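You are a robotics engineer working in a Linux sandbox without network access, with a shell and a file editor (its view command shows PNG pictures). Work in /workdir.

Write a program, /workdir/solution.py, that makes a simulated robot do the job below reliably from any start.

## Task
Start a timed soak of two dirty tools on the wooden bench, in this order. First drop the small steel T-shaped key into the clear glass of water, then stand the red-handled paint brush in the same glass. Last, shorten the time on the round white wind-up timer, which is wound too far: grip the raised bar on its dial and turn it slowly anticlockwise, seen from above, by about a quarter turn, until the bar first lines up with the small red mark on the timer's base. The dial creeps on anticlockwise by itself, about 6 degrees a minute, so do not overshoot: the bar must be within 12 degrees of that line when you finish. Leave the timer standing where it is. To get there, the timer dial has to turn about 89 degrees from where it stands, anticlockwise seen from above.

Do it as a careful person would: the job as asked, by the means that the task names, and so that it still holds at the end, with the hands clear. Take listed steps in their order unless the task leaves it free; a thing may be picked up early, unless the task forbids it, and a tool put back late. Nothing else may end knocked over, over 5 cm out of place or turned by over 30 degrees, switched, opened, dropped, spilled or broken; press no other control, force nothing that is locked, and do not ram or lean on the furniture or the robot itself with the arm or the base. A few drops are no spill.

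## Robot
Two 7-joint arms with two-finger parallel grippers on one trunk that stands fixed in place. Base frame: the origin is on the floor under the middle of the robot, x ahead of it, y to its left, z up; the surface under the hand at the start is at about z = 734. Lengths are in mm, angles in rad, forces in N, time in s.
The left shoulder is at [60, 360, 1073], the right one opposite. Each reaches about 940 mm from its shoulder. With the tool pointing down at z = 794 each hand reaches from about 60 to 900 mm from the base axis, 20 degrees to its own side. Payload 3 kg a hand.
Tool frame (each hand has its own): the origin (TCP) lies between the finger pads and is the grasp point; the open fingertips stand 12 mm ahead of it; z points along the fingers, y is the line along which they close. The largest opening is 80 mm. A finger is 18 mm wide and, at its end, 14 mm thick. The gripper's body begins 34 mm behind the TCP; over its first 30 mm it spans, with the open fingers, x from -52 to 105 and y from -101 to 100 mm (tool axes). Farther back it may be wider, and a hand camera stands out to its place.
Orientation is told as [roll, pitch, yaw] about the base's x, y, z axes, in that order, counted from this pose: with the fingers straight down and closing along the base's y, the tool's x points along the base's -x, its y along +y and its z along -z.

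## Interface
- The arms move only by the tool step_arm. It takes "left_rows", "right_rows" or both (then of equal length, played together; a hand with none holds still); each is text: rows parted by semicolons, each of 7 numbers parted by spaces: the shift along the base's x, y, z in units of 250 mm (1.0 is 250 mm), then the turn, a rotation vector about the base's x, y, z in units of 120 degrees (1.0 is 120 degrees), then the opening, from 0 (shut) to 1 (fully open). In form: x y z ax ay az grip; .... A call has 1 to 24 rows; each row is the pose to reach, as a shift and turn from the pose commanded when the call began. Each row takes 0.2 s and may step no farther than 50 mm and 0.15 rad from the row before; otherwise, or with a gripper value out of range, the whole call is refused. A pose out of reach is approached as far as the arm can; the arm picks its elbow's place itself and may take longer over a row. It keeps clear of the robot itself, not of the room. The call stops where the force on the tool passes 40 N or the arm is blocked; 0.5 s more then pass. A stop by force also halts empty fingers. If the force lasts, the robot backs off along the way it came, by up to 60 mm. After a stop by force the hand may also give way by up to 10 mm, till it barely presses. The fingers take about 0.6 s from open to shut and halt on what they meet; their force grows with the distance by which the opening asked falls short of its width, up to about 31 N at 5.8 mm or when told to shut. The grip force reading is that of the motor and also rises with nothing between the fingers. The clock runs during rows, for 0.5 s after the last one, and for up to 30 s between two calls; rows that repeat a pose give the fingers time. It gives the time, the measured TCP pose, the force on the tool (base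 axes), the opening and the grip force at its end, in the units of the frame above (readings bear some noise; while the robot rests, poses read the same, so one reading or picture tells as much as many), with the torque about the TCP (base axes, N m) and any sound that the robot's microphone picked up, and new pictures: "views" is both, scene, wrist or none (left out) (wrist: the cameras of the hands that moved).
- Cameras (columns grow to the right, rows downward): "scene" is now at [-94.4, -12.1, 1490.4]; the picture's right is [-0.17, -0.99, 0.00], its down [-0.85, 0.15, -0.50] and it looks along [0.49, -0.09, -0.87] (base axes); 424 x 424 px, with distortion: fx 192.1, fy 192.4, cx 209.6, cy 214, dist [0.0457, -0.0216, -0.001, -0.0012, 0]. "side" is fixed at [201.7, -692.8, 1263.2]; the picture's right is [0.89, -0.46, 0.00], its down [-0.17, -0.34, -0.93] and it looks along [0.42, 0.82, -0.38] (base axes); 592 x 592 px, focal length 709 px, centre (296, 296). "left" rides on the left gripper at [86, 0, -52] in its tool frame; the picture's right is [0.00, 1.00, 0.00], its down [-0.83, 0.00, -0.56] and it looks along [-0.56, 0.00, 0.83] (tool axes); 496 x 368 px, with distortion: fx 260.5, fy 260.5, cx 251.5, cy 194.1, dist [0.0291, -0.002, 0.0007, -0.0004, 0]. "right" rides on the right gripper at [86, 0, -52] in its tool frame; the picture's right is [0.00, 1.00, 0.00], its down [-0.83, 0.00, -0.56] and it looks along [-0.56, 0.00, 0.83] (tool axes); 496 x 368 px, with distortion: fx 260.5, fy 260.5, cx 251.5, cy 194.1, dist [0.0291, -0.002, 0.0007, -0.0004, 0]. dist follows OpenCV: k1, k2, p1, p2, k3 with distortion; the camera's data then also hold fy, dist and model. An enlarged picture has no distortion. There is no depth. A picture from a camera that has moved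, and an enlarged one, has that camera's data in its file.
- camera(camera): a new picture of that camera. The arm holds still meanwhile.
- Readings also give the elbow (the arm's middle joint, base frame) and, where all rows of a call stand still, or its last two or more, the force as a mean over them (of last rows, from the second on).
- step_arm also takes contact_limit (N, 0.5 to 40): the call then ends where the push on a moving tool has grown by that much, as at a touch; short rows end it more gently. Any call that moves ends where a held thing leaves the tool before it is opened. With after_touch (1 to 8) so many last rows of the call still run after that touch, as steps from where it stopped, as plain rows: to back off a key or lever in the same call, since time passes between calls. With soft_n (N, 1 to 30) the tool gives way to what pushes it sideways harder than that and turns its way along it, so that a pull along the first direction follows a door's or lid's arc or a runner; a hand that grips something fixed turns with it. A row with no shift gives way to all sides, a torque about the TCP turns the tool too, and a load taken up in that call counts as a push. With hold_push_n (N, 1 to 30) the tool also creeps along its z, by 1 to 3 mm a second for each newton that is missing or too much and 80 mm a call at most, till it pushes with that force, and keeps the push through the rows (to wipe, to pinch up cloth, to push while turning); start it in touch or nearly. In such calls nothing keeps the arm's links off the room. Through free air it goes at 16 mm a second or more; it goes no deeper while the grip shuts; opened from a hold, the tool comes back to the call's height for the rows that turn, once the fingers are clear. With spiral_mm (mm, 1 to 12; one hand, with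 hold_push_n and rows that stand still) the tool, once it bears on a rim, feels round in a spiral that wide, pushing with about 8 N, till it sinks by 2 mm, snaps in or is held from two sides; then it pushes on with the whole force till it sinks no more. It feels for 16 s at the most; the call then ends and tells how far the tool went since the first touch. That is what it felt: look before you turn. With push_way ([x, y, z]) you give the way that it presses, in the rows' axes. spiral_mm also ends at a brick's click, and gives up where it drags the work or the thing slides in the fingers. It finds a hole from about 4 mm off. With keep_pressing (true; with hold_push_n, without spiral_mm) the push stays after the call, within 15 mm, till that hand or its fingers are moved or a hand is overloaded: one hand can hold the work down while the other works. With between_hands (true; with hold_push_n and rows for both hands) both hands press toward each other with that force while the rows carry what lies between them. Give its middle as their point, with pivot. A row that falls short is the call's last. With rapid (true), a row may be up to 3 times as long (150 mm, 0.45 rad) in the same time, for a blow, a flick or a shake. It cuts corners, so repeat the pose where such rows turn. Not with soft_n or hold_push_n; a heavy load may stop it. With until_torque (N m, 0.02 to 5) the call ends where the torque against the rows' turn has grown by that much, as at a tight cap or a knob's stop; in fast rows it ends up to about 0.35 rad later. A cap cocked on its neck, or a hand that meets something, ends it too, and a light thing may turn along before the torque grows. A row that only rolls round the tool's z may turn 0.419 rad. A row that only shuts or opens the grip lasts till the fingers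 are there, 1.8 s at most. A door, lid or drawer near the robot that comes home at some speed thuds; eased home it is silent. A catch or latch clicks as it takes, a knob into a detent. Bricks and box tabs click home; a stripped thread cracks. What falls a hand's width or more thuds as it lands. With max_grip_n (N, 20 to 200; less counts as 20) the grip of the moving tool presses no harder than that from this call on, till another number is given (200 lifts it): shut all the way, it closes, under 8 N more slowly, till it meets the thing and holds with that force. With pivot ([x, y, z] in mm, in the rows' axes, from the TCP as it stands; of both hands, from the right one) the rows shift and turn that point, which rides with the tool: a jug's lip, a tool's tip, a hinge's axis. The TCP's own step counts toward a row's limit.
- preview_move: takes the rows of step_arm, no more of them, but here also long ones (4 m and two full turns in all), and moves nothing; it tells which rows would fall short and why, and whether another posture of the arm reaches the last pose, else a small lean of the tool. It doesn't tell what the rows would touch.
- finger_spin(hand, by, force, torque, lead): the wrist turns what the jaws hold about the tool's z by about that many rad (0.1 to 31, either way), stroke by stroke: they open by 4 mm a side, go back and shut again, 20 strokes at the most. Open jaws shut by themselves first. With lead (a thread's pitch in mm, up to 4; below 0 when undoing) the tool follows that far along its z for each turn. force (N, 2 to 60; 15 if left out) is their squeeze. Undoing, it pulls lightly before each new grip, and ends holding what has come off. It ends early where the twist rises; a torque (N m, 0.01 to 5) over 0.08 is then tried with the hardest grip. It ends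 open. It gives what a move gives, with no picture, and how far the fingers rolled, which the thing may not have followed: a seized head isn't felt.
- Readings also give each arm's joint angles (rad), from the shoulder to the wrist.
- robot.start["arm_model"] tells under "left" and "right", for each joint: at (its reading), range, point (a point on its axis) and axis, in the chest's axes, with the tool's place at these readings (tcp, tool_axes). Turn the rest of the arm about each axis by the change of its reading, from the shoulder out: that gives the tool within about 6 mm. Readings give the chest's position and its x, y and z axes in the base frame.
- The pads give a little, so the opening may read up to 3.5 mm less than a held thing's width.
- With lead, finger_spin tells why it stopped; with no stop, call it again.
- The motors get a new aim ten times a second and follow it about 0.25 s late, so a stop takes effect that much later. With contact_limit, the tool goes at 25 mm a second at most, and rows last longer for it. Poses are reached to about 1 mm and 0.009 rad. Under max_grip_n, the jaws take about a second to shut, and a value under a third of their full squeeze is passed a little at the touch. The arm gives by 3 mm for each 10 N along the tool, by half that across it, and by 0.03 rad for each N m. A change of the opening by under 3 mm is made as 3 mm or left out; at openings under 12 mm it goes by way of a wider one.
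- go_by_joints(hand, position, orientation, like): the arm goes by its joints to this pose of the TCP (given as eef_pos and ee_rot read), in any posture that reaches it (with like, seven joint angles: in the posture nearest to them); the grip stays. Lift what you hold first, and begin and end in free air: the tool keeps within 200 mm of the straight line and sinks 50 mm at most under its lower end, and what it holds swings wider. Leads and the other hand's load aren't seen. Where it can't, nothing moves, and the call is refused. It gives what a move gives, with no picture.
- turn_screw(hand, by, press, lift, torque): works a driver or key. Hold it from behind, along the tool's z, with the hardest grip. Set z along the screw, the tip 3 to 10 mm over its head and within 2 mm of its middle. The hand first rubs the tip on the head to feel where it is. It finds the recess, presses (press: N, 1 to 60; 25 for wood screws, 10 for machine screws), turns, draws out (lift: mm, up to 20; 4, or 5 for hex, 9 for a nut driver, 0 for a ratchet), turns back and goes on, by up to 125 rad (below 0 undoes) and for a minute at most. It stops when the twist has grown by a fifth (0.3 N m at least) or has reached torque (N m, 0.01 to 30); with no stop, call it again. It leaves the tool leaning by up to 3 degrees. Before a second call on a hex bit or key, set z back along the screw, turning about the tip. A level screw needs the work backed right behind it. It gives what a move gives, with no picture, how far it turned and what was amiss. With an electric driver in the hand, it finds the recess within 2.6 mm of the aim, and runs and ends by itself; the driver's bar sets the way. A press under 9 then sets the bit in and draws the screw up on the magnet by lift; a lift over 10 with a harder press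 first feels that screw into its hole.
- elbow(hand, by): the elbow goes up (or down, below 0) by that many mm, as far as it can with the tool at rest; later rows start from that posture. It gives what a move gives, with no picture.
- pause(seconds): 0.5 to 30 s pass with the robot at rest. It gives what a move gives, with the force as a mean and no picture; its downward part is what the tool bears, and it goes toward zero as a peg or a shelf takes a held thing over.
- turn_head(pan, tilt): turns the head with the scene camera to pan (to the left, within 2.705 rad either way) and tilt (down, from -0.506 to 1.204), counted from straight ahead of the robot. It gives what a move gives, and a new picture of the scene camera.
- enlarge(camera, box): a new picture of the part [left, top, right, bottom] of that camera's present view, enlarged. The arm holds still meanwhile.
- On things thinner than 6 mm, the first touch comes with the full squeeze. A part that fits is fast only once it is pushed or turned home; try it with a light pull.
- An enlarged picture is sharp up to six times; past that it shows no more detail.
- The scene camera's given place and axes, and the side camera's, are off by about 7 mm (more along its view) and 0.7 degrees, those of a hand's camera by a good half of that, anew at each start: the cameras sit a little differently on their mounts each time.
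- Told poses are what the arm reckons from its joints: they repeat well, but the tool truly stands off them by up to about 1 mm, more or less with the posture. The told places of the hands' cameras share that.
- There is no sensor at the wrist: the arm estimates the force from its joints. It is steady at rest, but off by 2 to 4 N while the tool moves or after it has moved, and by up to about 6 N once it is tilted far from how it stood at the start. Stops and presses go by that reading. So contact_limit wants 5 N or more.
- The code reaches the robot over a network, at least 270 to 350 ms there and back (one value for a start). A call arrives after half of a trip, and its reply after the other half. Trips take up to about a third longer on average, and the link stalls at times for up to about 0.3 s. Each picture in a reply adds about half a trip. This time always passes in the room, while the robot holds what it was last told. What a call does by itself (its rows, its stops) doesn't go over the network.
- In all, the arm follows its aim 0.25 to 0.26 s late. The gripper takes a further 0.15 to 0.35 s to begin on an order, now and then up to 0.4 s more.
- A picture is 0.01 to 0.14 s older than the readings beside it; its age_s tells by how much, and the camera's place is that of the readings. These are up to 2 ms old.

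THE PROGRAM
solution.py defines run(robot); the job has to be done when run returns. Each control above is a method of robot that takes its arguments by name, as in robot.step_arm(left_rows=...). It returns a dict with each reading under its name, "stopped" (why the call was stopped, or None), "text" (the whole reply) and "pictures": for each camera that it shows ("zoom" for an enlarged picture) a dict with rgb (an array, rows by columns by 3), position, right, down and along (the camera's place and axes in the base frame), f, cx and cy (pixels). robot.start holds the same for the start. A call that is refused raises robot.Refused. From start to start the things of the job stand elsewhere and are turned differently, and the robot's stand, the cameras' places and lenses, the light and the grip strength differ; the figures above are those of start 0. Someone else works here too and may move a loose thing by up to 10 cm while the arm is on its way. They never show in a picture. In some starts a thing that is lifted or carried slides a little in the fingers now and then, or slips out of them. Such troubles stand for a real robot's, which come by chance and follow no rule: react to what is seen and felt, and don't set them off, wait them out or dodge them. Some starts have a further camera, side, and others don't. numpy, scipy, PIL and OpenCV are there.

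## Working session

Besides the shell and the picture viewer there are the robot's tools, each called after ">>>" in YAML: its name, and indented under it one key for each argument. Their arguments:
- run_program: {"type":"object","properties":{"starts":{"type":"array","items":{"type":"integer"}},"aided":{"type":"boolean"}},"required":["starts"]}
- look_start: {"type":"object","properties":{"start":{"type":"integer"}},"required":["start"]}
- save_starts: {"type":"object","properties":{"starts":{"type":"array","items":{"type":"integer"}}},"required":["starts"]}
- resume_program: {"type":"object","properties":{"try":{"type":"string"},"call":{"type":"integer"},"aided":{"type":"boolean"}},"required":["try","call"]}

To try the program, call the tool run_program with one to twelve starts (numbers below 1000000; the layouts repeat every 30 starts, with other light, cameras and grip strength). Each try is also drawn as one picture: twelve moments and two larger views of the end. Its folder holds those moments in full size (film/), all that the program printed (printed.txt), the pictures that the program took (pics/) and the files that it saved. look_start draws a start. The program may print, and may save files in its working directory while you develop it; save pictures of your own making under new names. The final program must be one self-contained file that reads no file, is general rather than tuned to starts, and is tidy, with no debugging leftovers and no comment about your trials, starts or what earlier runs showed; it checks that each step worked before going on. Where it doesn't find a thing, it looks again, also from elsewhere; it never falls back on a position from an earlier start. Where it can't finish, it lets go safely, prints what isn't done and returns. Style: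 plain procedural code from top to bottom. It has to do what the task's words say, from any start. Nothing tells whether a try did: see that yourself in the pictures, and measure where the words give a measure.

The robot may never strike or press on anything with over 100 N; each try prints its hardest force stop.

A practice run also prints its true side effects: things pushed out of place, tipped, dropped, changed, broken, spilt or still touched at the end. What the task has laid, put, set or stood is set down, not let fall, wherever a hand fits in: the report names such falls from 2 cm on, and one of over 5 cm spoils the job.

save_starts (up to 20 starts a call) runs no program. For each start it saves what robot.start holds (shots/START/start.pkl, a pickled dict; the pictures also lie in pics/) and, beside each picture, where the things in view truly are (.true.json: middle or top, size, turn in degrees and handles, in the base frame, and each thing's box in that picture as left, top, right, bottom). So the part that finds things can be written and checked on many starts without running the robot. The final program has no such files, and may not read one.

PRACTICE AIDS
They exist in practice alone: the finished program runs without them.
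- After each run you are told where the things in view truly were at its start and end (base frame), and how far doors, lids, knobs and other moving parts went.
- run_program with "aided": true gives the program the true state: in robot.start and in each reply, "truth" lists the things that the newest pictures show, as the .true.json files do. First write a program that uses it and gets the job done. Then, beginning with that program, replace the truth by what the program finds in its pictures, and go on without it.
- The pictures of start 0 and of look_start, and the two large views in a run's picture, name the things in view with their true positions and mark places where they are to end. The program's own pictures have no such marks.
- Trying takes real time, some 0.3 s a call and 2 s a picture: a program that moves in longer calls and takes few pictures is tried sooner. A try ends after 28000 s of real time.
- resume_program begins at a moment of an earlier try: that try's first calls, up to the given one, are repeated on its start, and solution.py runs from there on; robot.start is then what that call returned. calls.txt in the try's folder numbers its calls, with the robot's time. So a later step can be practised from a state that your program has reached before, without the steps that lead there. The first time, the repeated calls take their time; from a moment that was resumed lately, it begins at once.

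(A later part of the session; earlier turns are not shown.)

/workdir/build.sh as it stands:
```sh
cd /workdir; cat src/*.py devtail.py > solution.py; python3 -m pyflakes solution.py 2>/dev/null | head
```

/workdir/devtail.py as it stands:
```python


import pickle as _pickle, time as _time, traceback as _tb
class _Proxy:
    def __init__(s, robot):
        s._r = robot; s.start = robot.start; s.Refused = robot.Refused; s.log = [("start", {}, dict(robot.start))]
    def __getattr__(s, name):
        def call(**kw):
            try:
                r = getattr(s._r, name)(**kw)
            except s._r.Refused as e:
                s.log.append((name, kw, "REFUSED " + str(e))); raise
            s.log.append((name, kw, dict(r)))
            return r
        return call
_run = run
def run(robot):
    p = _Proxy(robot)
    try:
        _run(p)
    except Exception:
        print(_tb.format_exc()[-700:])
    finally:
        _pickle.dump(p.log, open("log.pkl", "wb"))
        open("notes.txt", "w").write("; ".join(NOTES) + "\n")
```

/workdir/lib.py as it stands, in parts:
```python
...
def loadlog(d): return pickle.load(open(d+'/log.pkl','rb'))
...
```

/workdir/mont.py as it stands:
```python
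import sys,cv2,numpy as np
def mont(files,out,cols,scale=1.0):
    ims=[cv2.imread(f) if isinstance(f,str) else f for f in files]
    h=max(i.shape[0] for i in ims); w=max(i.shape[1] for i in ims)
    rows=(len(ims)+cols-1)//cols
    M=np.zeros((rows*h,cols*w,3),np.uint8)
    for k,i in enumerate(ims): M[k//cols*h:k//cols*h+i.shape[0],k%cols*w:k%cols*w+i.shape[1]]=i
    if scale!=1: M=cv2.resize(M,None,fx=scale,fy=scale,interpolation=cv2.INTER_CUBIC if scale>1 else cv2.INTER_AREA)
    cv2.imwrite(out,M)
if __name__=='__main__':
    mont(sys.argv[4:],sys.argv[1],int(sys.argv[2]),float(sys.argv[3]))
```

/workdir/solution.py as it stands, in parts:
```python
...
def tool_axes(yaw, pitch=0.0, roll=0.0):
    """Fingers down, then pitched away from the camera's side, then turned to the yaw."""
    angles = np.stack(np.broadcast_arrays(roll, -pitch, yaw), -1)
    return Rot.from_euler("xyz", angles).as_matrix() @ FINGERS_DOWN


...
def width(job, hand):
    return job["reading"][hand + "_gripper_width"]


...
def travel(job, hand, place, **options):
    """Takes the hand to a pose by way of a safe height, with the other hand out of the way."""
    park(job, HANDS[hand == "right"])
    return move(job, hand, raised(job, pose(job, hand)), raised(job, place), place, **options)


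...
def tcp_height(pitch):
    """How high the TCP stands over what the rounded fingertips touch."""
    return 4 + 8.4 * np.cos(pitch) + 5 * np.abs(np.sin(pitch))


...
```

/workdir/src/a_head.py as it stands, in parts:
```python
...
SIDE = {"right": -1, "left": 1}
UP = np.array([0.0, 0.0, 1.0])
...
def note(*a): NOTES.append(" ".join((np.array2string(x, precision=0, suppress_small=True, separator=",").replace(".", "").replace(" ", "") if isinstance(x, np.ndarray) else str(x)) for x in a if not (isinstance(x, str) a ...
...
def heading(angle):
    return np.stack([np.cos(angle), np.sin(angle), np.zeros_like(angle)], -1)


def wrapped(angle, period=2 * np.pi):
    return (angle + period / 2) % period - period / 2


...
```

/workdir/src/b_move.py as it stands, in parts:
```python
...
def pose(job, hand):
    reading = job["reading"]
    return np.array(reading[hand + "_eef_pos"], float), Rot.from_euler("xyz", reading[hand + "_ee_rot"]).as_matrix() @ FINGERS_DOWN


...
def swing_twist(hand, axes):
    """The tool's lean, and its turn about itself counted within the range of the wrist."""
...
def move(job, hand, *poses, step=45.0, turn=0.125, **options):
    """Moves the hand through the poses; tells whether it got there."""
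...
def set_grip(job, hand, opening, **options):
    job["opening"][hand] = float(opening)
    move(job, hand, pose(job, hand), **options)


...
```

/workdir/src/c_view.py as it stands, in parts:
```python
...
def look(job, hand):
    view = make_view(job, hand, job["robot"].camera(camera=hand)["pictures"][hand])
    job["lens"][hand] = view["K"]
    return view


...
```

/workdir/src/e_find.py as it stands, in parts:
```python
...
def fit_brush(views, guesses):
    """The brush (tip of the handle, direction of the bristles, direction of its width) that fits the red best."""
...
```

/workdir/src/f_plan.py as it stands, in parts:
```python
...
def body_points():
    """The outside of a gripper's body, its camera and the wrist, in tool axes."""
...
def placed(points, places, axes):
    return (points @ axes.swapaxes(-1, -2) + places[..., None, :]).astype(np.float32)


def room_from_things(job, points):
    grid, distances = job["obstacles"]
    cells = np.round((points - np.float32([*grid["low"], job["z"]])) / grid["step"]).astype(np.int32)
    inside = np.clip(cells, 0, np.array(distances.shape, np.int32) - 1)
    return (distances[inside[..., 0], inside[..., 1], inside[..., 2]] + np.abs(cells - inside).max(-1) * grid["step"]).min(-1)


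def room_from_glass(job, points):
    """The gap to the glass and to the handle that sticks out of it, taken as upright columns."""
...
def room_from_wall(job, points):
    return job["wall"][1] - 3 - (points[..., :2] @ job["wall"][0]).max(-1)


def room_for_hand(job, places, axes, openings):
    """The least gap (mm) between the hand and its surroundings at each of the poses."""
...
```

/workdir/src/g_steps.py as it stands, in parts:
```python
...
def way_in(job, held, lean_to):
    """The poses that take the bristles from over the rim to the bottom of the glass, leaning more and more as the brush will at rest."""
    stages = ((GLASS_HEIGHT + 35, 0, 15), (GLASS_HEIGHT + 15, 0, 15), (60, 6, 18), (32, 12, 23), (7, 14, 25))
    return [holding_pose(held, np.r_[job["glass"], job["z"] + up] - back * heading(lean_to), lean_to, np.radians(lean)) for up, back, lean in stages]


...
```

```bash
cd /workdir && cat > ed.py <<'EOF'
def sub(f,a,b,n=1):
    f='/workdir/src/'+[x for x in __import__('os').listdir('/workdir/src') if x.startswith(f)][0]
    s=open(f).read(); assert s.count(a)>=1,(f,a); open(f,'w').write(s.replace(a,b) if n==0 else s.replace(a,b,n))
EOF
python3 - <<'EOF'
from ed import sub
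sub('f','room_from_glass(job, both), room_from_wall','room_from_glass(job, both) - 2.5, room_from_wall')
sub('f','''    room = np.minimum(room_for_hand(job, places, axes, openings), 1.5 * np.minimum(left, right))
''','''    room = np.minimum(room_for_hand(job, places, axes, openings), 1.5 * np.minimum(left, right))
''')
sub('g','''    merits = np.minimum(choices["room"], 12) - 9''','''    merits = job["caution"] * np.minimum(choices["room"], 12) - 9''')
sub('g','''    merits = np.minimum(choices["room"], 8) + 0.15 * np.minimum(room_from_things(job, swung + 8 * UP), 5) - 8 * choices["skew"] ** 2 - 5 * choices["pitch"] ** 2
''','''    merits = (job["caution"] * np.minimum(choices["room"], 7) + 0.15 * np.minimum(room_from_things(job, swung + 8 * UP), 5)
              - 8 * choices["skew"] ** 2 - 5 * choices["pitch"] ** 2 + np.interp(choices["along"], [20, 30, 40, 56], [-6, -1.5, 0, 0.5]))
''')
sub('g','range(19, 55, 5), range(-24, 25, 4)','[20, 24, 27, 30, 34, 40, 48, 56], range(-24, 25, 4)')
sub('g','''            set_grip(job, hand, opening)
    move(job, hand, (pose(job, hand)[0] + 30 * UP''','''            set_grip(job, hand, opening)
    else:
        job["caution"] *= 2
    move(job, hand, (pose(job, hand)[0] + 30 * UP''')
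sub('z','"grasp": None,','"grasp": None, "caution": 1,')
sub('g','''    leans = np.radians(np.arange(-75, 76, 15))
    tips = job["glass"] + 90 * heading(leans)[:, :2]
    merits = (np.minimum(np.linalg.norm(tips - job["timer"], axis=1), 170) + 5 * np.minimum(job["wall"][1] - 50 - tips @ job["wall"][0], 0)
              - 10 * np.abs(leans + SIDE[hand] * 0.8))
    for lean_to in leans[np.argsort(-merits)]:
        poses = way_in(job, held, lean_to)
''','''    leans = -SIDE[hand] * np.radians(np.arange(105, 421, 15))
    tips = job["glass"] + 90 * heading(leans)[:, :2]
    merits = np.minimum(np.linalg.norm(tips - job["timer"], axis=1), 170) - 25 * np.abs(wrapped(leans - np.radians(90 - 28 * SIDE[hand])))
    for lean_to in leans[np.argsort(-merits)]:
        poses = way_in(job, held, lean_to)
        if min(room_from_wall(job, placed(np.vstack([body_points(), [0, 0, 20]]), *place)) for place in poses) < 30:
            continue
''')
sub('g','np.radians([115, 90, 135, 65])','np.radians([120, 140, 95, 65])')
sub('g','views = [look(job, other)]\n            return fit_brush(views,','views = [look(job, other), look(job, hand)]\n            return fit_brush(views,')
sub('g','''            move(job, hand, (pose(job, hand)[0] + UP, pose(job, hand)[1]))
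            note("F"''','''            move(job, hand, *[pose(job, hand)] * 5, hold_push_n=3)
            note("F"''')
EOF
sh build.sh; python3 - <<'EOF'
import sys; sys.path.insert(0,'/workdir')
from lib import *
L=loadlog('/workdir/runs/013_start150')
for i in range(126,136):
    n,kw,r=L[i]
    if n=='step_arm': print(i,r['t'],r['right_eef_pos'],r['right_contact_force'],r['right_gripper_width'],r['text'][:200].split('\n')[0])
last={}
for i in (40,53,54,92,130):
    print(i,{t['name'][-12:]:(t['centre'],t['yaw']) for t in L[i][2]['truth'] if any(k in t['name'] for k in('opener','strap','bulb','black power')) and 'yaw' in t})
EOF
```

```text
126 265.3 [667.4, -163.1, 778.9] [-0.1, -2.3, 0.0] 21.6 t: 265.3
127 266.8 [667.1, -162.6, 778.7] [-0.4, -2.0, -0.1] 4.9 t: 266.8
128 268.8 [669.0, -161.7, 777.6] [-9.2, -4.5, 30.2] 5.1 t: 268.8
129 274.1 [669.9, -161.4, 777.6] [-3.5, -4.2, 29.1] 5.1 t: 274.1
130 276.0 [670.0, -161.4, 777.6] [1.0, -1.8, 31.0] 4.9 t: 276.0
131 277.0 [670.0, -161.4, 777.6] [0.0, -1.3, 30.8] 4.9 t: 277.0
132 279.1 [670.3, -161.8, 777.8] [0.0, -2.0, 0.6] 21.9 t: 279.1
133 280.3 [666.4, -163.2, 780.7] [-1.2, -2.0, -1.5] 21.9 t: 280.3
134 283.0 [666.4, -163.8, 964.5] [-0.4, -0.3, -0.8] 21.9 t: 283.0
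135 285.5 [648.1, -122.6, 978.1] [0.8, -2.0, -0.3] 79.9 t: 285.5
40 {'ower adapter': ([601.0, 11.0, 749.0], 176.0), 'big led bulb': ([670.0, 65.0, 766.0], -76.0)}
53 {'ower adapter': ([602.0, 11.0, 749.0], 176.0), 'big led bulb': ([670.0, 65.0, 766.0], -76.0), 'ottle opener': ([696.0, 207.0, 736.0], -150.0)}
54 {'ower adapter': ([602.0, 11.0, 749.0], 176.0), 'big led bulb': ([670.0, 67.0, 765.0], -76.0), 'ottle opener': ([695.0, 208.0, 736.0], -155.0)}
92 {'ower adapter': ([602.0, 11.0, 749.0], 176.0), 'big led bulb': ([670.0, 67.0, 765.0], -76.0)}
130 {'ower adapter': ([602.0, 11.0, 749.0], 176.0)}
```

>>> run_program:
  starts: [150,110,132,129]
  aided: true

```text
start 150: the program ran to its end; ended at 439 s after 204 calls; force stops 0; side effects: none; picture: runs/015_start150/film.png
truly, at the start (base frame, mm): small steel t key middle [636.0, -59.0, 738.0], turned 86.0 degrees; glass tumbler middle [545.0, -58.0, 780.0], turned -90.0 degrees; medium red paint brush middle [591.0, 66.0, 741.0], turned 31.0 degrees; timer dial middle [667.0, -163.0, 763.0], turned to 268.8 degrees (shut 0.0, open 330.0); brown capacitor middle [640.0, -265.0, 757.0], turned -64.0 degrees; brown capacitor middle [649.0, -260.0, 757.0], turned -63.0 degrees; keyboard power slider middle [626.0, -245.0, 751.0], slid to 0.0 (shut 0.0, open 5.0); black keyboard middle [646.0, -321.0, 745.0], turned -63.0 degrees; black and red screwdriver middle [611.0, -432.0, 749.0], turned -53.0 degrees; green aaa battery middle [661.0, -250.0, 747.0], turned -63.0 degrees; grey aaa battery middle [641.0, -211.0, 747.0], turned -63.0 degrees; black webbing strap middle [566.0, 212.0, 743.0], its own corners [[564.0, 84.0, 735.0], [556.0, 244.0, 747.0], [537.0, 268.0, 741.0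], [534.0, 91.0, 735.0]], 88% lying open; carriage guide rod middle [741.0, -345.0, 752.0], slid to 0.0 (shut 0.0, open 26.0); pale grey light switch middle [577.0, 248.0, 740.0], turned -73.0 degrees; round wind-up timer middle [667.0, -163.0, 747.0], turned -63.0 degrees; big led bulb middle [670.0, 65.0, 766.0], turned -76.0 degrees
truly, at the end (base frame, mm): small steel t key middle [543.0, -58.0, 750.0], turned 38.0 degrees; glass tumbler middle [545.0, -58.0, 780.0], turned -90.0 degrees; medium red paint brush middle [526.0, -31.0, 828.0], turned -54.0 degrees; timer dial middle [668.0, -161.0, 763.0], turned to 182.3 degrees (shut 0.0, open 330.0); junction box lid middle [532.0, -509.0, 758.0], turned -134.0 degrees; black aerial middle [520.0, 400.0, 740.0], turned -90.0 degrees; white junction box middle [529.0, -505.0, 745.0], turned -134.0 degrees; black and red screwdriver middle [611.0, -432.0, 749.0], turned -53.0 degrees; white card insert middle [580.0, 560.0, 763.0], turned -167.0 degrees; black trim bar middle [638.0, 507.0, 741.0], turned -159.0 degrees; blue plastic clip middle [549.0, -648.0, 744.0], turned -90.0 degrees; round yellow sticker middle [696.0, 420.0, 762.0], its own corners [[685.0, 431.0, 762.0], [685.0, 409.0, 762.0], [711.0, 409.0, 762.0], [711.0, 431.0, 762.0]], 100% lying open; black keyboard middle [646.0, -321.0, 745.0], turned -63.0 degrees; pale grey light switch middle [577.0, 248.0, 740.0], turned -73.0 degrees; white power adapter middle [696.0, 421.0, 748.0], turned -90.0 degrees; clear case lid middle [702.0, -550.0, 760.0], turned to -0.0 degrees (shut 0.0, open 150.0)
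truly, parts that move: timer dial turns from 0 (shut) to 330 (open) degrees: 268.8 at the start, 182.3 to 268.8 on the way, 182.3 at the end; keyboard power slider slides from 0 (shut) to 5 (open) mm: 0 at the start, 0 to 0 on the way, 0 at the end; carriage guide rod slides from 0 (shut) to 26 (open) mm: 0 at the start, 0 to 0 on the way, 0 at the end; clear case lid turns from 0 (shut) to 150 (open) degrees: -0 at the start, -0 to -0 on the way, -0 at the end; keyboard battery spring slides from 0 (shut) to 6 (open) mm: 2.6 at the start, 2.6 to 2.6 on the way, 2.6 at the end; perfume bottle sprayer slides from 0 (shut) to 2 (open) mm: -0 at the start, -0 to -0 on the way, -0 at the end

start 110: the program ran to its end; ended at 264 s after 127 calls; force stops 0; side effects: none; picture: runs/015_start110/film.png
truly, at the start (base frame, mm): small steel t key middle [733.0, 33.0, 738.0], turned -99.0 degrees; glass tumbler middle [653.0, 5.0, 780.0], turned 168.0 degrees; medium red paint brush middle [691.0, 167.0, 741.0], turned 31.0 degrees; timer dial middle [767.0, -63.0, 763.0], turned to 268.9 degrees (shut 0.0, open 330.0); black webbing strap middle [666.0, 312.0, 743.0], its own corners [[664.0, 185.0, 735.0], [656.0, 345.0, 747.0], [637.0, 368.0, 741.0], [634.0, 192.0, 735.0]], 88% lying open; pale grey light switch middle [677.0, 348.0, 740.0], turned -73.0 degrees; black power adapter middle [701.0, 111.0, 749.0], turned 176.0 degrees; black and red screwdriver middle [711.0, -332.0, 749.0], turned -53.0 degrees; black aerial middle [620.0, 500.0, 740.0], turned -90.0 degrees; junction box lid middle [632.0, -409.0, 758.0], turned -134.0 degrees; brown capacitor middle [740.0, -165.0, 757.0], turned -64.0 degrees; keyboard power slider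 middle [726.0, -145.0, 751.0], slid to 0.0 (shut 0.0, open 5.0); big led bulb middle [770.0, 165.0, 766.0], turned -76.0 degrees; brown capacitor middle [749.0, -160.0, 757.0], turned -63.0 degrees; black keyboard middle [746.0, -221.0, 745.0], turned -63.0 degrees; white junction box middle [629.0, -405.0, 745.0], turned -134.0 degrees
truly, at the end (base frame, mm): small steel t key middle [654.0, 6.0, 750.0], turned -88.0 degrees; glass tumbler middle [653.0, 5.0, 780.0], turned 168.0 degrees; medium red paint brush middle [645.0, 41.0, 834.0], turned -72.0 degrees; timer dial middle [769.0, -59.0, 763.0], turned to 183.6 degrees (shut 0.0, open 330.0); junction box lid middle [632.0, -409.0, 758.0], turned -134.0 degrees; white junction box middle [629.0, -405.0, 745.0], turned -134.0 degrees; black aerial middle [620.0, 500.0, 740.0], turned -90.0 degrees; blue plastic clip middle [649.0, -548.0, 744.0], turned -90.0 degrees; pale grey light switch middle [677.0, 348.0, 740.0], turned -73.0 degrees; black webbing strap middle [666.0, 312.0, 743.0], its own corners [[664.0, 185.0, 735.0], [656.0, 345.0, 747.0], [637.0, 368.0, 741.0], [634.0, 192.0, 735.0]], 88% lying open; black and red screwdriver middle [711.0, -332.0, 749.0], turned -53.0 degrees; clear case lid middle [802.0, -450.0, 760.0], turned to -0.0 degrees (shut 0.0, open 150.0); white card insert middle [680.0, 660.0, 763.0], turned -167.0 degrees; round yellow sticker middle [796.0, 520.0, 762.0], its own corners [[785.0, 531.0, 762.0], [785.0, 509.0, 762.0], [811.0, 509.0, 762.0], [811.0, 531.0, 762.0]], 100% lying open; small black speaker middle [794.0, -444.0, 746.0], turned 174.0 degrees; black trim bar middle [738.0, 607.0, 741.0], turned -159.0 degrees
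truly, parts that move: timer dial turns from 0 (shut) to 330 (open) degrees: 268.9 at the start, 183.6 to 268.9 on the way, 183.6 at the end; keyboard power slider slides from 0 (shut) to 5 (open) mm: 0 at the start, 0 to 0 on the way, 0 at the end; clear case lid turns from 0 (shut) to 150 (open) degrees: -0 at the start, -0 to -0 on the way, -0 at the end; keyboard battery spring slides from 0 (shut) to 6 (open) mm: 2.6 at the start, 2.6 to 2.6 on the way, 2.6 at the end; carriage guide rod slides from 0 (shut) to 26 (open) mm: 0 at the start, 0 to 0 on the way, 0 at the end

start 132: the program ran to its end; ended at 735 s after 343 calls; force stops 0; side effects: none; picture: runs/015_start132/film.png
truly, at the start (base frame, mm): small steel t key middle [530.0, -87.0, 738.0], turned 0.0 degrees; glass tumbler middle [545.0, -8.0, 780.0], turned -90.0 degrees; medium red paint brush middle [591.0, 117.0, 741.0], turned 31.0 degrees; timer dial middle [667.0, -113.0, 763.0], turned to 268.9 degrees (shut 0.0, open 330.0); black webbing strap middle [566.0, 262.0, 743.0], its own corners [[564.0, 135.0, 735.0], [556.0, 295.0, 747.0], [537.0, 318.0, 741.0], [534.0, 142.0, 735.0]], 88% lying open; pale grey light switch middle [577.0, 298.0, 740.0], turned -73.0 degrees; big led bulb middle [670.0, 115.0, 766.0], turned -76.0 degrees; black power adapter middle [601.0, 61.0, 749.0], turned 176.0 degrees; blue bottle opener middle [696.0, 257.0, 736.0], turned -150.0 degrees; red perfume bottle middle [721.0, 329.0, 749.0], turned 35.0 degrees; black aerial middle [520.0, 450.0, 740.0], turned -90.0 degrees; keyboard power slider middle [626.0, -195.0, 751.0], slid to 0.0 (shut 0.0, open 5.0); brown capacitor middle [640.0, -215.0, 757.0], turned -64.0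 degrees; brown capacitor middle [649.0, -210.0, 757.0], turned -63.0 degrees; grey aaa battery middle [641.0, -161.0, 747.0], turned -63.0 degrees; black and red screwdriver middle [611.0, -382.0, 749.0], turned -53.0 degrees
truly, at the end (base frame, mm): small steel t key middle [544.0, -4.0, 750.0], turned 46.0 degrees; glass tumbler middle [545.0, -4.0, 780.0], turned -91.0 degrees; medium red paint brush middle [528.0, 24.0, 829.0], turned -59.0 degrees; timer dial middle [674.0, -110.0, 763.0], turned to 183.7 degrees (shut 0.0, open 330.0); junction box lid middle [532.0, -459.0, 758.0], turned -134.0 degrees; black aerial middle [520.0, 450.0, 740.0], turned -90.0 degrees; white junction box middle [529.0, -455.0, 745.0], turned -134.0 degrees; black and red screwdriver middle [611.0, -382.0, 749.0], turned -53.0 degrees; blue plastic clip middle [549.0, -598.0, 744.0], turned -90.0 degrees; white card insert middle [580.0, 610.0, 763.0], turned -167.0 degrees; pale grey light switch middle [577.0, 298.0, 740.0], turned -73.0 degrees; black webbing strap middle [566.0, 262.0, 743.0], its own corners [[564.0, 135.0, 735.0], [556.0, 295.0, 747.0], [537.0, 318.0, 741.0], [534.0, 142.0, 735.0]], 88% lying open; black trim bar middle [638.0, 557.0, 741.0], turned -159.0 degrees; round yellow sticker middle [696.0, 470.0, 762.0], its own corners [[685.0, 481.0, 762.0], [685.0, 459.0, 762.0], [711.0, 459.0, 762.0], [711.0, 481.0, 762.0]], 100% lying open; clear case lid middle [702.0, -500.0, 760.0], turned to -0.0 degrees (shut 0.0, open 150.0); small black speaker middle [694.0, -494.0, 746.0], turned 174.0 degrees
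truly, parts that move: timer dial turns from 0 (shut) to 330 (open) degrees: 268.9 at the start, 183.7 to 268.9 on the way, 183.7 at the end; keyboard power slider slides from 0 (shut) to 5 (open) mm: 0 at the start, 0 to 0 on the way, 0 at the end; clear case lid turns from 0 (shut) to 150 (open) degrees: -0 at the start, -0 to -0 on the way, -0 at the end; keyboard battery spring slides from 0 (shut) to 6 (open) mm: 2.6 at the start, 2.6 to 2.6 on the way, 2.6 at the end; carriage guide rod slides from 0 (shut) to 26 (open) mm: 0 at the start, 0 to 0 on the way, 0 at the end; perfume bottle sprayer slides from 0 (shut) to 2 (open) mm: -0 at the start, -0 to -0 on the way, -0 at the end

start 129: the program ran to its end; ended at 349 s after 166 calls; force stops 0; side effects: none; picture: runs/015_start129/film.png
truly, at the start (base frame, mm): small steel t key middle [727.0, 39.0, 738.0], turned 62.0 degrees; glass tumbler middle [619.0, 26.0, 780.0], turned -88.0 degrees; medium red paint brush middle [691.0, 167.0, 741.0], turned 31.0 degrees; timer dial middle [767.0, -63.0, 763.0], turned to 268.8 degrees (shut 0.0, open 330.0); keyboard power slider middle [726.0, -145.0, 751.0], slid to 0.0 (shut 0.0, open 5.0); black and red screwdriver middle [711.0, -332.0, 749.0], turned -53.0 degrees; black webbing strap middle [666.0, 312.0, 743.0], its own corners [[664.0, 185.0, 735.0], [656.0, 345.0, 747.0], [637.0, 368.0, 741.0], [634.0, 192.0, 735.0]], 88% lying open; brown capacitor middle [740.0, -165.0, 757.0], turned -64.0 degrees; brown capacitor middle [749.0, -160.0, 757.0], turned -63.0 degrees; grey aaa battery middle [741.0, -111.0, 747.0], turned -63.0 degrees; black power adapter middle [701.0, 111.0, 749.0], turned 176.0 degrees; pale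 grey light switch middle [677.0, 348.0, 740.0], turned -73.0 degrees; big led bulb middle [770.0, 165.0, 766.0], turned -76.0 degrees; green aaa battery middle [761.0, -150.0, 747.0], turned -63.0 degrees; black keyboard middle [746.0, -221.0, 745.0], turned -63.0 degrees; junction box lid middle [632.0, -409.0, 758.0], turned -134.0 degrees
truly, at the end (base frame, mm): small steel t key middle [618.0, 25.0, 750.0], turned 41.0 degrees; glass tumbler middle [619.0, 26.0, 780.0], turned -88.0 degrees; medium red paint brush middle [601.0, 53.0, 829.0], turned -56.0 degrees; timer dial middle [767.0, -60.0, 763.0], turned to 182.9 degrees (shut 0.0, open 330.0); junction box lid middle [632.0, -409.0, 758.0], turned -134.0 degrees; white junction box middle [629.0, -405.0, 745.0], turned -134.0 degrees; black aerial middle [620.0, 500.0, 740.0], turned -90.0 degrees; blue plastic clip middle [649.0, -548.0, 744.0], turned -90.0 degrees; pale grey light switch middle [677.0, 348.0, 740.0], turned -73.0 degrees; black webbing strap middle [666.0, 312.0, 743.0], its own corners [[664.0, 185.0, 735.0], [656.0, 345.0, 747.0], [637.0, 368.0, 741.0], [634.0, 192.0, 735.0]], 88% lying open; black and red screwdriver middle [711.0, -332.0, 749.0], turned -53.0 degrees; clear case lid middle [802.0, -450.0, 760.0], turned to -0.0 degrees (shut 0.0, open 150.0); round yellow sticker middle [796.0, 520.0, 762.0], its own corners [[785.0, 531.0, 762.0], [785.0, 509.0, 762.0], [811.0, 509.0, 762.0], [811.0, 531.0, 762.0]], 100% lying open; white card insert middle [680.0, 660.0, 763.0], turned -167.0 degrees; small black speaker middle [794.0, -444.0, 746.0], turned 174.0 degrees; black trim bar middle [738.0, 607.0, 741.0], turned -159.0 degrees
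truly, parts that move: timer dial turns from 0 (shut) to 330 (open) degrees: 268.8 at the start, 182.9 to 268.8 on the way, 182.9 at the end; keyboard power slider slides from 0 (shut) to 5 (open) mm: 0 at the start, 0 to 0 on the way, 0 at the end; clear case lid turns from 0 (shut) to 150 (open) degrees: -0 at the start, -0 to -0 on the way, -0 at the end; keyboard battery spring slides from 0 (shut) to 6 (open) mm: 2.6 at the start, 2.6 to 2.6 on the way, 2.6 at the end; carriage guide rod slides from 0 (shut) to 26 (open) mm: 0 at the start, 0 to 0 on the way, 0 at the end; perfume bottle sprayer slides from 0 (shut) to 2 (open) mm: -0 at the start, -0 to -0 on the way, -0 at the end
```

```bash
cd /workdir && for d in runs/015_*; do echo == $d; cat $d/notes.txt; done
```

```text
== runs/015_start110

KEY t46 [733,33,739] [0.87]; r m-3 s7 try1; a-4 s-20 p0 y61 o25 r-1; seen [0,0] [0.87]; touch -0.8; w 4.9 F 27.8; glass [-0,1] [0.63]; drop [30,-35] r24; rim [-0,0] [0.71]; in [1,2] [0.83]; 
BRUSH t92 [607,115,742] [0.7]; end [122,212,8]; r m1 s35; a30 s12 p0 y43 o31 r2; seen 1.8 [0.95]; touch -0.9; w 19.5 F 27.7; glass [-0,-0] [0.72]; lean 120; watch 120; held [0,-5,1] [0.8]; rim [-1,-0] [0.77]; low 8; held [2,-2,-1] [0.7]; rim [-1,-0] [0.61]; end [6,-13,17]; [0.91]; end [9,-19,17]; 
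DIAL t162 [766,-62] [44,117]; r m24 s28; q1 p0 sh1.0 r12; touch -1.0 none; 
DIAL t180 [766,-62] [46,117]; r m24 s29; q1 p0 sh1.0 r11; touch -1.2 none; 
DIAL t197 [766,-62] [48,117]; r m24 s28; q1 p0 sh1.0 r11; touch -1.0; w 37.2; T -0.15 F [-2.2, -0.8, 34.7] z-2.7; F [1.9, 2.1, 4.8] z-2.6; 
DIAL t230 [765,-62] [116,136]; r m28 s29; q0 p0 sh1.0 r19; touch -0.8; w 4.7; T -0.31 F [-6.3, -1.7, 28.4] z-1.9; F [1.9, 0.8, 2.4] z-2.1; 
DIAL t260 [768,-59] [135,139]
== runs/015_start129

KEY t48 [726,40,739] [0.84]; l m11 s50 try1; a4 s-10 p0 y232 o27 r11; seen [0,0] [0.85]; touch -0.6; w 5.0 F 25.2; glass [-1,-1] [0.71]; drop [0,-35] r30; rim [-0,-0] [0.71]; in [-1,-2] [0.85]; 
BRUSH t94 [608,115,743] [0.7]; end [156,193,7]; r m1 s61; a34 s12 p10 y44 o32 r2; seen 2.6 [0.97]; touch 25.7; [0.97]; SURVEY glass 0; 
BRUSH t172 [607,116,742] [0.78]; end [155,191,8]; r m5 s57 try1; a24 s16 p5 y47 o33 r4; touch 0.5; w 17.6 F 25.2; glass [-0,0] [0.68]; lean 120; watch 120; held [-0,-6,5] [0.68]; rim [-0,-0] [0.72]; low 94; held [-12,12,-10] [0.71]; rim [-0,-0] [0.74]; end [18,-8,85]; held [-3,5,-6] [0.71]; rim [-0,-0] [0.75]; low 16; held [1,-21,-1] [0.79]; rim [1,-0] [0.72]; end [-12,-22,22]; [0.92]; end [15,-21,14]; 
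DIAL t251 [767,-62] [53,117]; r m28 s28; q0 p0 sh1.0 r14; touch 0.0 none; 
DIAL t270 [767,-62] [56,117]; r m28 s28; q0 p0 sh1.0 r14; touch 0.1 none; 
DIAL t290 [767,-61] [58,117]; r m28 s27; q0 p0 sh1.0 r14; touch 0.0 none; 
DIAL t310 [767,-61] [60,117]; r m28 s27; q0 p0 sh1.0 r14; touch 0.1; w 4.7; T -0.19 F [1.3, 0.1, 27.9] z-1.8; F [-0.7, 1.5, 3.9] z-1.6; 
DIAL t345 [766,-60] [116,120]
== runs/015_start132

KEY t47 [530,-84,739] [0.81]; l m2 s139 try1; a-4 s40 p-36 y220 o39 r10; seen [0,-2] [0.82]; touch 2.1; w 0.0 F 14.9; SURVEY glass 0; 
KEY t128 [535,-79,739] [0.82]; l m4 s103; a-4 s40 p-36 y238 o39 r13; touch 2.2; w 0.0 F 16.2; SURVEY glass 0; 
KEY t205 [535,-73,739] [0.83]; l m6 s91; a-4 s30 p-36 y246 o34 r12; touch 2.3; w 0.0 F 15.1; SURVEY glass 0; 
KEY t283 [533,-72,739] [0.77]; l m8 s92; a-4 s0 p-36 y246 o24 r13; touch 2.4; w 4.9 F 21.4; glass [-0,2] [0.7]; drop [0,0] r48; rim [1,1] [0.63]; in [-1,0] [0.87]; 
BRUSH t323 [507,66,741] [0.67]; end [130,171,12]; r m-1 s89; a30 s16 p-15 y47 o28 r1; seen 2.2 [0.97]; touch 11.0; [0.97]; SURVEY glass 0; 
BRUSH t402 [507,67,740] [0.71]; end [130,170,12]; r m-1 s75; a24 s20 p-20 y51 o33 r2; touch 4.2; [0.71]; SURVEY glass 0; 
BRUSH t479 [508,67,741] [0.72]; end [131,171,10]; r m7 s79; a20 s24 p-20 y55 o36 r3; touch 0.4; w 16.7 F 21.5; [0.72]; SURVEY glass 0; 
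BRUSH t562 [485,33,738] [0.73]; end [9,219,11]; r m29 s143; a56 s4 p-5 y73 o32 r9; touch -0.0; w 19.2 F 21.3; glass [-1,1] [0.68]; lean 120; watch 120; held [3,-4,26] [0.82]; rim [2,-2] [0.65]; held [-2,4,-2] [0.9]; rim [2,-2] [0.69]; low 2; held [-1,-24,-14] [0.8]; rim [1,-1] [0.4]; end [-8,-34,14]; [0.93]; end [13,-24,16]; 
DIAL t639 [666,-111] [92,117]; r m28 s138; q0 p0 sh1.0 r13; touch -0.7 none; 
DIAL t657 [666,-111] [94,117]; r m28 s138; q0 p0 sh1.0 r14; touch -0.6; w 4.9; T -0.11 F [-0.9, 0.0, 29.4] z-2.3; F [0.3, -1.1, 4.1] z-2.3; 
DIAL t686 [668,-110] [114,125]; r m28 s136; q0 p0 sh1.0 r15; touch -0.6 none; 
DIAL t704 [668,-110] [116,125]; r m28 s136; q0 p0 sh1.0 r16; touch -0.5; w 4.9; T 0.02 F [-4.9, -2.8, 30.9] z-2.3; F [-0.1, -2.1, 4.1] z-2.3; 
DIAL t730 [673,-108] [124,128]
== runs/015_start150

KEY t46 [635,-59,739] [0.86]; r m3 s80; a-4 s-40 p-18 y46 o39 r9; seen [-0,-1] [0.86]; touch 0.5; w 0.0 F 15.6; SURVEY glass 0; 
KEY t132 [639,-59,739] [0.86]; r m9 s33; a-4 s-10 p18 y221 o27 r11; touch 0.4; w 4.9 F 20.1; glass [-0,0] [0.73]; drop [0,-20] r35; rim [0,1] [0.7]; in [-2,0] [0.84]; 
BRUSH t167 [507,15,742] [0.73]; end [130,176,9]; r m-0 s140; a30 s16 p-10 y48 o28 r1; seen 2.6 [0.95]; touch 0.4; w 19.4 F 19.8; [0.95]; SURVEY glass 0; 
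BRUSH t248 [509,8,739] [0.86]; end [101,206,8]; r m3 s143; a48 s0 p-5 y46 o23 r2; touch -0.2; w 20.0 F 19.8; [0.86]; SURVEY glass 0; 
BRUSH t330 [506,6,740] [0.84]; end [99,205,9]; r m5 s136; a40 s4 p-10 y49 o28 r4; touch 0.1; w 20.2 F 20.1; glass [0,1] [0.71]; lean 120; watch 120; held [-0,-13,2] [0.87]; rim [1,0] [0.67]; low 3; held [2,2,-9] [0.8]; rim [0,0] [0.44]; end [11,-18,14]; [0.91]; end [15,-21,14]; 
DIAL t404 [667,-163] [68,117]; r m28 s155; q0 p0 sh1.0 r13; touch -0.3; w 4.9; T 0.13 F [-5.1, -4.4, 29.6] z-2.2; F [1.9, -1.9, 3.2] z-2.1; 
DIAL t435 [667,-161] [115,118]
```

```bash
cd /workdir && cat > grasps.py <<'EOF'
from lib import *
def show(d,keys=('t key','brush')):
    L=loadlog(d); last={}
    for i,(n,kw,r) in enumerate(L):
        if isinstance(r,str): continue
        if n=='step_arm' and 'max_grip_n' in kw:
            h='left' if 'left_rows' in kw else 'right'
            p,A=pose({'reading':r},h)
            c=[(np.linalg.norm(np.array(t['centre'])-p),t['name']) for t in r['truth'] if any(k in t['name'] for k in keys+('dial',))]
            name=min(c)[1]
            if 'dial' in name: continue
            print(d[-8:],i,name[-5:],'tcp',p,'st',np.degrees(swing_twist(h,A)).round(),'touch:',L[i-2][2]['stopped'] is not None)
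            for j in range(i-1,i+3):
                r=L[j][2]
                if L[j][0]!='step_arm': continue
                p,A=pose({'reading':r},h); T=[t for t in r['truth'] if t['name']==name]
                if T: print('    ',j,'z%.1f'%(p[2]-734),'w',r[h+'_gripper_width'],(r['stopped'] or '')[8:17],(np.array(T[0]['centre'])-p)@A,T[0]['centre'][2]-734,T[0]['yaw'],T[0]['tilt'])
if __name__=='__main__':
    for d in sys.argv[2:]: show(d,(sys.argv[1],))
EOF
python3 grasps.py 't key' runs/015_start132 runs/015_start150 | grep -A4 ' key' | grep -v '^--' | head -32;  python3 grasps.py 'brush' runs/015_start150 runs/015_start132 | tail -25
```

```text
start132 36 t key tcp [526.4 -84.  754. ] st [  23.  -28. -140.] touch: True
     35 z17.7 w 39.4  [-7.9  5.3 11.2] 4.0 0.0 0
     36 z20.0 w 0.0  [-1.8  3.7 18.4] 4.0 19.0 1
     37 z20.2 w 38.9  [-2.5  3.1 18.2] 4.0 19.0 0
     38 z47.1 w 38.9  [-19.5   4.3  39.2] 4.0 19.0 0
start132 72 t key tcp [530.3 -81.7 754. ] st [  31.  -19. -121.] touch: True
     71 z17.9 w 38.9  [-6.6  4.4 12.4] 4.0 19.0 0
     72 z20.0 w 0.0  [-3.1  1.9 17.5] 4.0 36.0 1
     73 z20.2 w 38.9  [-2.5  1.4 18.3] 4.0 36.0 0
     74 z47.7 w 38.9  [-19.4   2.2  39.8] 4.0 36.0 0
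start132 108 t key tcp [531.2 -76.8 754.1] st [  33.  -15. -115.] touch: True
     107 z18.0 w 34.3  [-6.4  3.8 12.6] 4.0 36.0 0
     108 z20.1 w 0.0  [-5.7  1.  15.8] 4.0 66.0 0
     109 z20.2 w 34.0  [-5.7  1.1 15.9] 4.0 66.0 0
     110 z48.3 w 34.0  [-23.5   0.7  37.7] 4.0 66.0 0
start132 144 t key tcp [531.1 -76.9 752.2] st [  33.  -14. -114.] touch: True
     143 z18.2 w 24.3  [-4.5  1.1 14.3] 4.0 66.0 0
     144 z18.2 w 4.9  [-4.8  0.2 14. ] 4.0 65.0 0
     145 z47.5 w 4.9  [-5.6  0.1 13.9] 33.0 65.0 0
     146 z140.9 w 4.9  [-4.9  0.3 13.6] 127.0 66.0 3
start132 232 t key tcp [524.1  77.9 749.8] st [-17.  11.  55.] touch: True
     231 z15.9 w 36.2  [ 52.7 -63.9  19.6] 16.0 47.0 0
     232 z15.8 w 16.7  [ 52.8 -64.   19.6] 16.0 47.0 0
     233 z46.1 w 16.7  [ 43.  -64.   47.6] 16.0 47.0 0
     234 z151.1 w 0.0 in row 6  [  8.4 -63.8 146.4] 16.0 47.0 0
start132 268 t key tcp [504.9  85.5 748.3] st [-5.  1. 73.] touch: True
     267 z14.2 w 32.1  [ 75.4 -64.1   4.5] 16.0 47.0 0
     268 z14.3 w 19.2  [ 75.1 -63.7   5. ] 16.0 47.0 0
     269 z43.7 w 19.2  [ 72.4 -64.3  34.3] 16.0 47.0 0
     270 z301.3 w 18.9  [ 49.9 -64.3 290.7] 16.0 47.0 0
start150 35 t key tcp [635.6 -62.5 752. ] st [-13.  12.  46.] touch: True
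     34 z15.8 w 39.7  [-6.9  2.  10.2] 4.0 86.0 0
start150 91 brush tcp [532.8  30.6 748.5] st [-7.  7. 48.] touch: True
     90 z14.8 w 27.8  [-65.5 -19.2  -3.4] 7.0 31.0 0
     91 z14.5 w 19.4  [-69.   -1.2  -6.3] 9.0 47.0 2
     92 z44.8 w 20.8  [-69.9  -0.6  10. ] 23.0 46.0 11
     93 z50.8 w 0.0 in row 1  [-70.9  -0.3  31.9] 7.0 45.0 1
start150 127 brush tcp [542.   42.6 748.4] st [-4.  4. 46.] touch: True
     126 z14.4 w 23.2  [-50.2  -0.4   3. ] 7.0 45.0 1
     127 z14.4 w 20.0  [-50.2  -0.3   3. ] 7.0 45.0 1
     128 z44.0 w 0.0 in row 6  [-50.1   0.6  32.7] 7.0 45.0 1
     129 z300.5 w 0.0  [-73.1   0.4 288.2] 7.0 45.0 1
start150 163 brush tcp [533.9  35.3 749.2] st [-8.  6. 49.] touch: True
     162 z15.1 w 28.1  [-59.1  -4.1  -2. ] 7.0 45.0 1
     163 z15.2 w 20.2  [-58.9  -4.1  -2.2] 7.0 45.0 1
     164 z44.9 w 20.2  [-58.7  -4.1  -2.5] 37.0 45.0 1
     165 z300.6 w 20.2  [-58.9  -4.2  -2. ] 292.0 45.0 1
start132 232 brush tcp [524.1  77.9 749.8] st [-17.  11.  55.] touch: True
     231 z15.9 w 36.2  [-69.3 -32.1 -15.9] 7.0 31.0 0
     232 z15.8 w 16.7  [-77.8   2.5 -24.7] 12.0 58.0 4
     233 z46.1 w 16.7  [-77.5   2.4 -24.7] 43.0 58.0 4
     234 z151.1 w 0.0 in row 6  [-79.6  31.7 123.5] 8.0 70.0 178
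start132 268 brush tcp [504.9  85.5 748.3] st [-5.  1. 73.] touch: True
     267 z14.2 w 32.1  [-40.6  -1.2   3.8] 7.0 70.0 178
     268 z14.3 w 19.2  [-40.8  -3.5   3.8] 7.0 71.0 178
     269 z43.7 w 19.2  [-40.5  -3.3   3.2] 37.0 71.0 178
     270 z301.3 w 18.9  [-40.8  -2.3   7.8] 290.0 72.0 177
```

```bash
cd /workdir && cat > x5.py <<'EOF'
def run(robot):
    job=dict(robot=robot,reading=robot.start,opening={'right':22.,'left':80.},z=734.)
    h='right'
    def thing(k): return [t for t in robot.camera(camera='right')['truth'] if k in t['name']][0]
    T={t['name']:t for t in robot.start['truth']}; c=np.array(T['timer dial']['centre']); job['wall']=(np.array([1.,0]),c[0]+124)
    if c[1]>-150:
        travel(job,h,(np.r_[c[:2],860.],tool_axes(0.5)))
        out=[]
        def st():
            T={t['name']:t for t in robot.camera(camera='right')['truth']}
            return np.array([T['timer dial']['now'],T['round wind-up timer']['yaw'],*T['timer dial']['centre'][:2]])
        for name,push,turn,deg,opt in (('plain',30,0.04,20,{}),('soft',30,0.04,20,{'soft_n':3}),('slow',30,0.01,15,{}),('p10',10,0.04,8,{}),('p10slow',10,0.006,6,{}),('p18',18,0.04,8,{}),('p18slow',18,0.006,6,{}),('fast',30,0.12,20,{})):
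            a=st(); A=tool_axes(np.radians(a[1]+360-a[0]+0.5)); p=np.r_[a[2:],779.]
            move(job,h,(p+12*UP,A)); move(job,h,(p-6*UP,A),step=10,contact_limit=6); move(job,h,(np.r_[p[:2],pose(job,h)[0][2]+0.5],A)); set_grip(job,h,0)
            a=st(); p0,A=pose(job,h)
            move(job,h,*[(p0,A)]*6,hold_push_n=push,keep_pressing=True,**opt); p,A=pose(job,h); F=job['reading']['right_contact_force']
            move(job,h,(p,Rot.from_euler('z',deg,degrees=True).as_matrix()@A),turn=turn,hold_push_n=push,keep_pressing=True,**opt)
            b=st(); print(name,'shift',(p-p0).round(1),F,'| dial %.1f base %.0f'%(a[0]-b[0],b[1]-a[1]),b[2:]-a[2:],'T',job['reading']['right_torque'][2],job['reading']['right_contact_force'])
            move(job,h,*[pose(job,h)]*5,hold_push_n=3); set_grip(job,h,22); move(job,h,(pose(job,h)[0]+12*UP,pose(job,h)[1]))
        return
    b=thing('brush'); travel(job,h,(np.r_[b['centre'][:2],900.],tool_axes(0.8)))
    out=[]
    for k,(along,skew,pitch,back) in enumerate([(28,16,-10,0)]+[(48,0,0,0.8),(48,0,0,-1.5),(48,0,-10,0.8),(48,0,-10,-1.5)]*3):
        b=thing('brush'); yaw=np.radians(b['yaw']); A=tool_axes(yaw+np.radians(skew),np.radians(pitch)); p=np.r_[(np.array(b['centre'])+(along-98)*heading(yaw))[:2],734+tcp_height(np.radians(pitch))]
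        set_grip(job,h,27); move(job,h,(p+45*UP,A)); move(job,h,(p-6*UP,A),step=10,contact_limit=6); z=pose(job,h)[0][2]
        move(job,h,(np.r_[p[:2],z+back],A)); set_grip(job,h,0); w=width(job,h); z1=pose(job,h)[0][2]
        move(job,h,(pose(job,h)[0]+45*UP,A),step=7); move(job,h,*[pose(job,h)]*8); b=thing('brush')
        print(k,pitch,back,'z %.1f %.1f'%(z-734,z1-734),'w',w,width(job,h),b['centre'][2]-734,b['tilt'])
        if width(job,h)>2: move(job,h,(p+(0,10*(k==0),0),A),step=10,contact_limit=6)
        set_grip(job,h,27); move(job,h,(pose(job,h)[0]+45*UP,A))
EOF
cat src/[a-y]_*.py x5.py > solution.py
```

```text
(no output)
```

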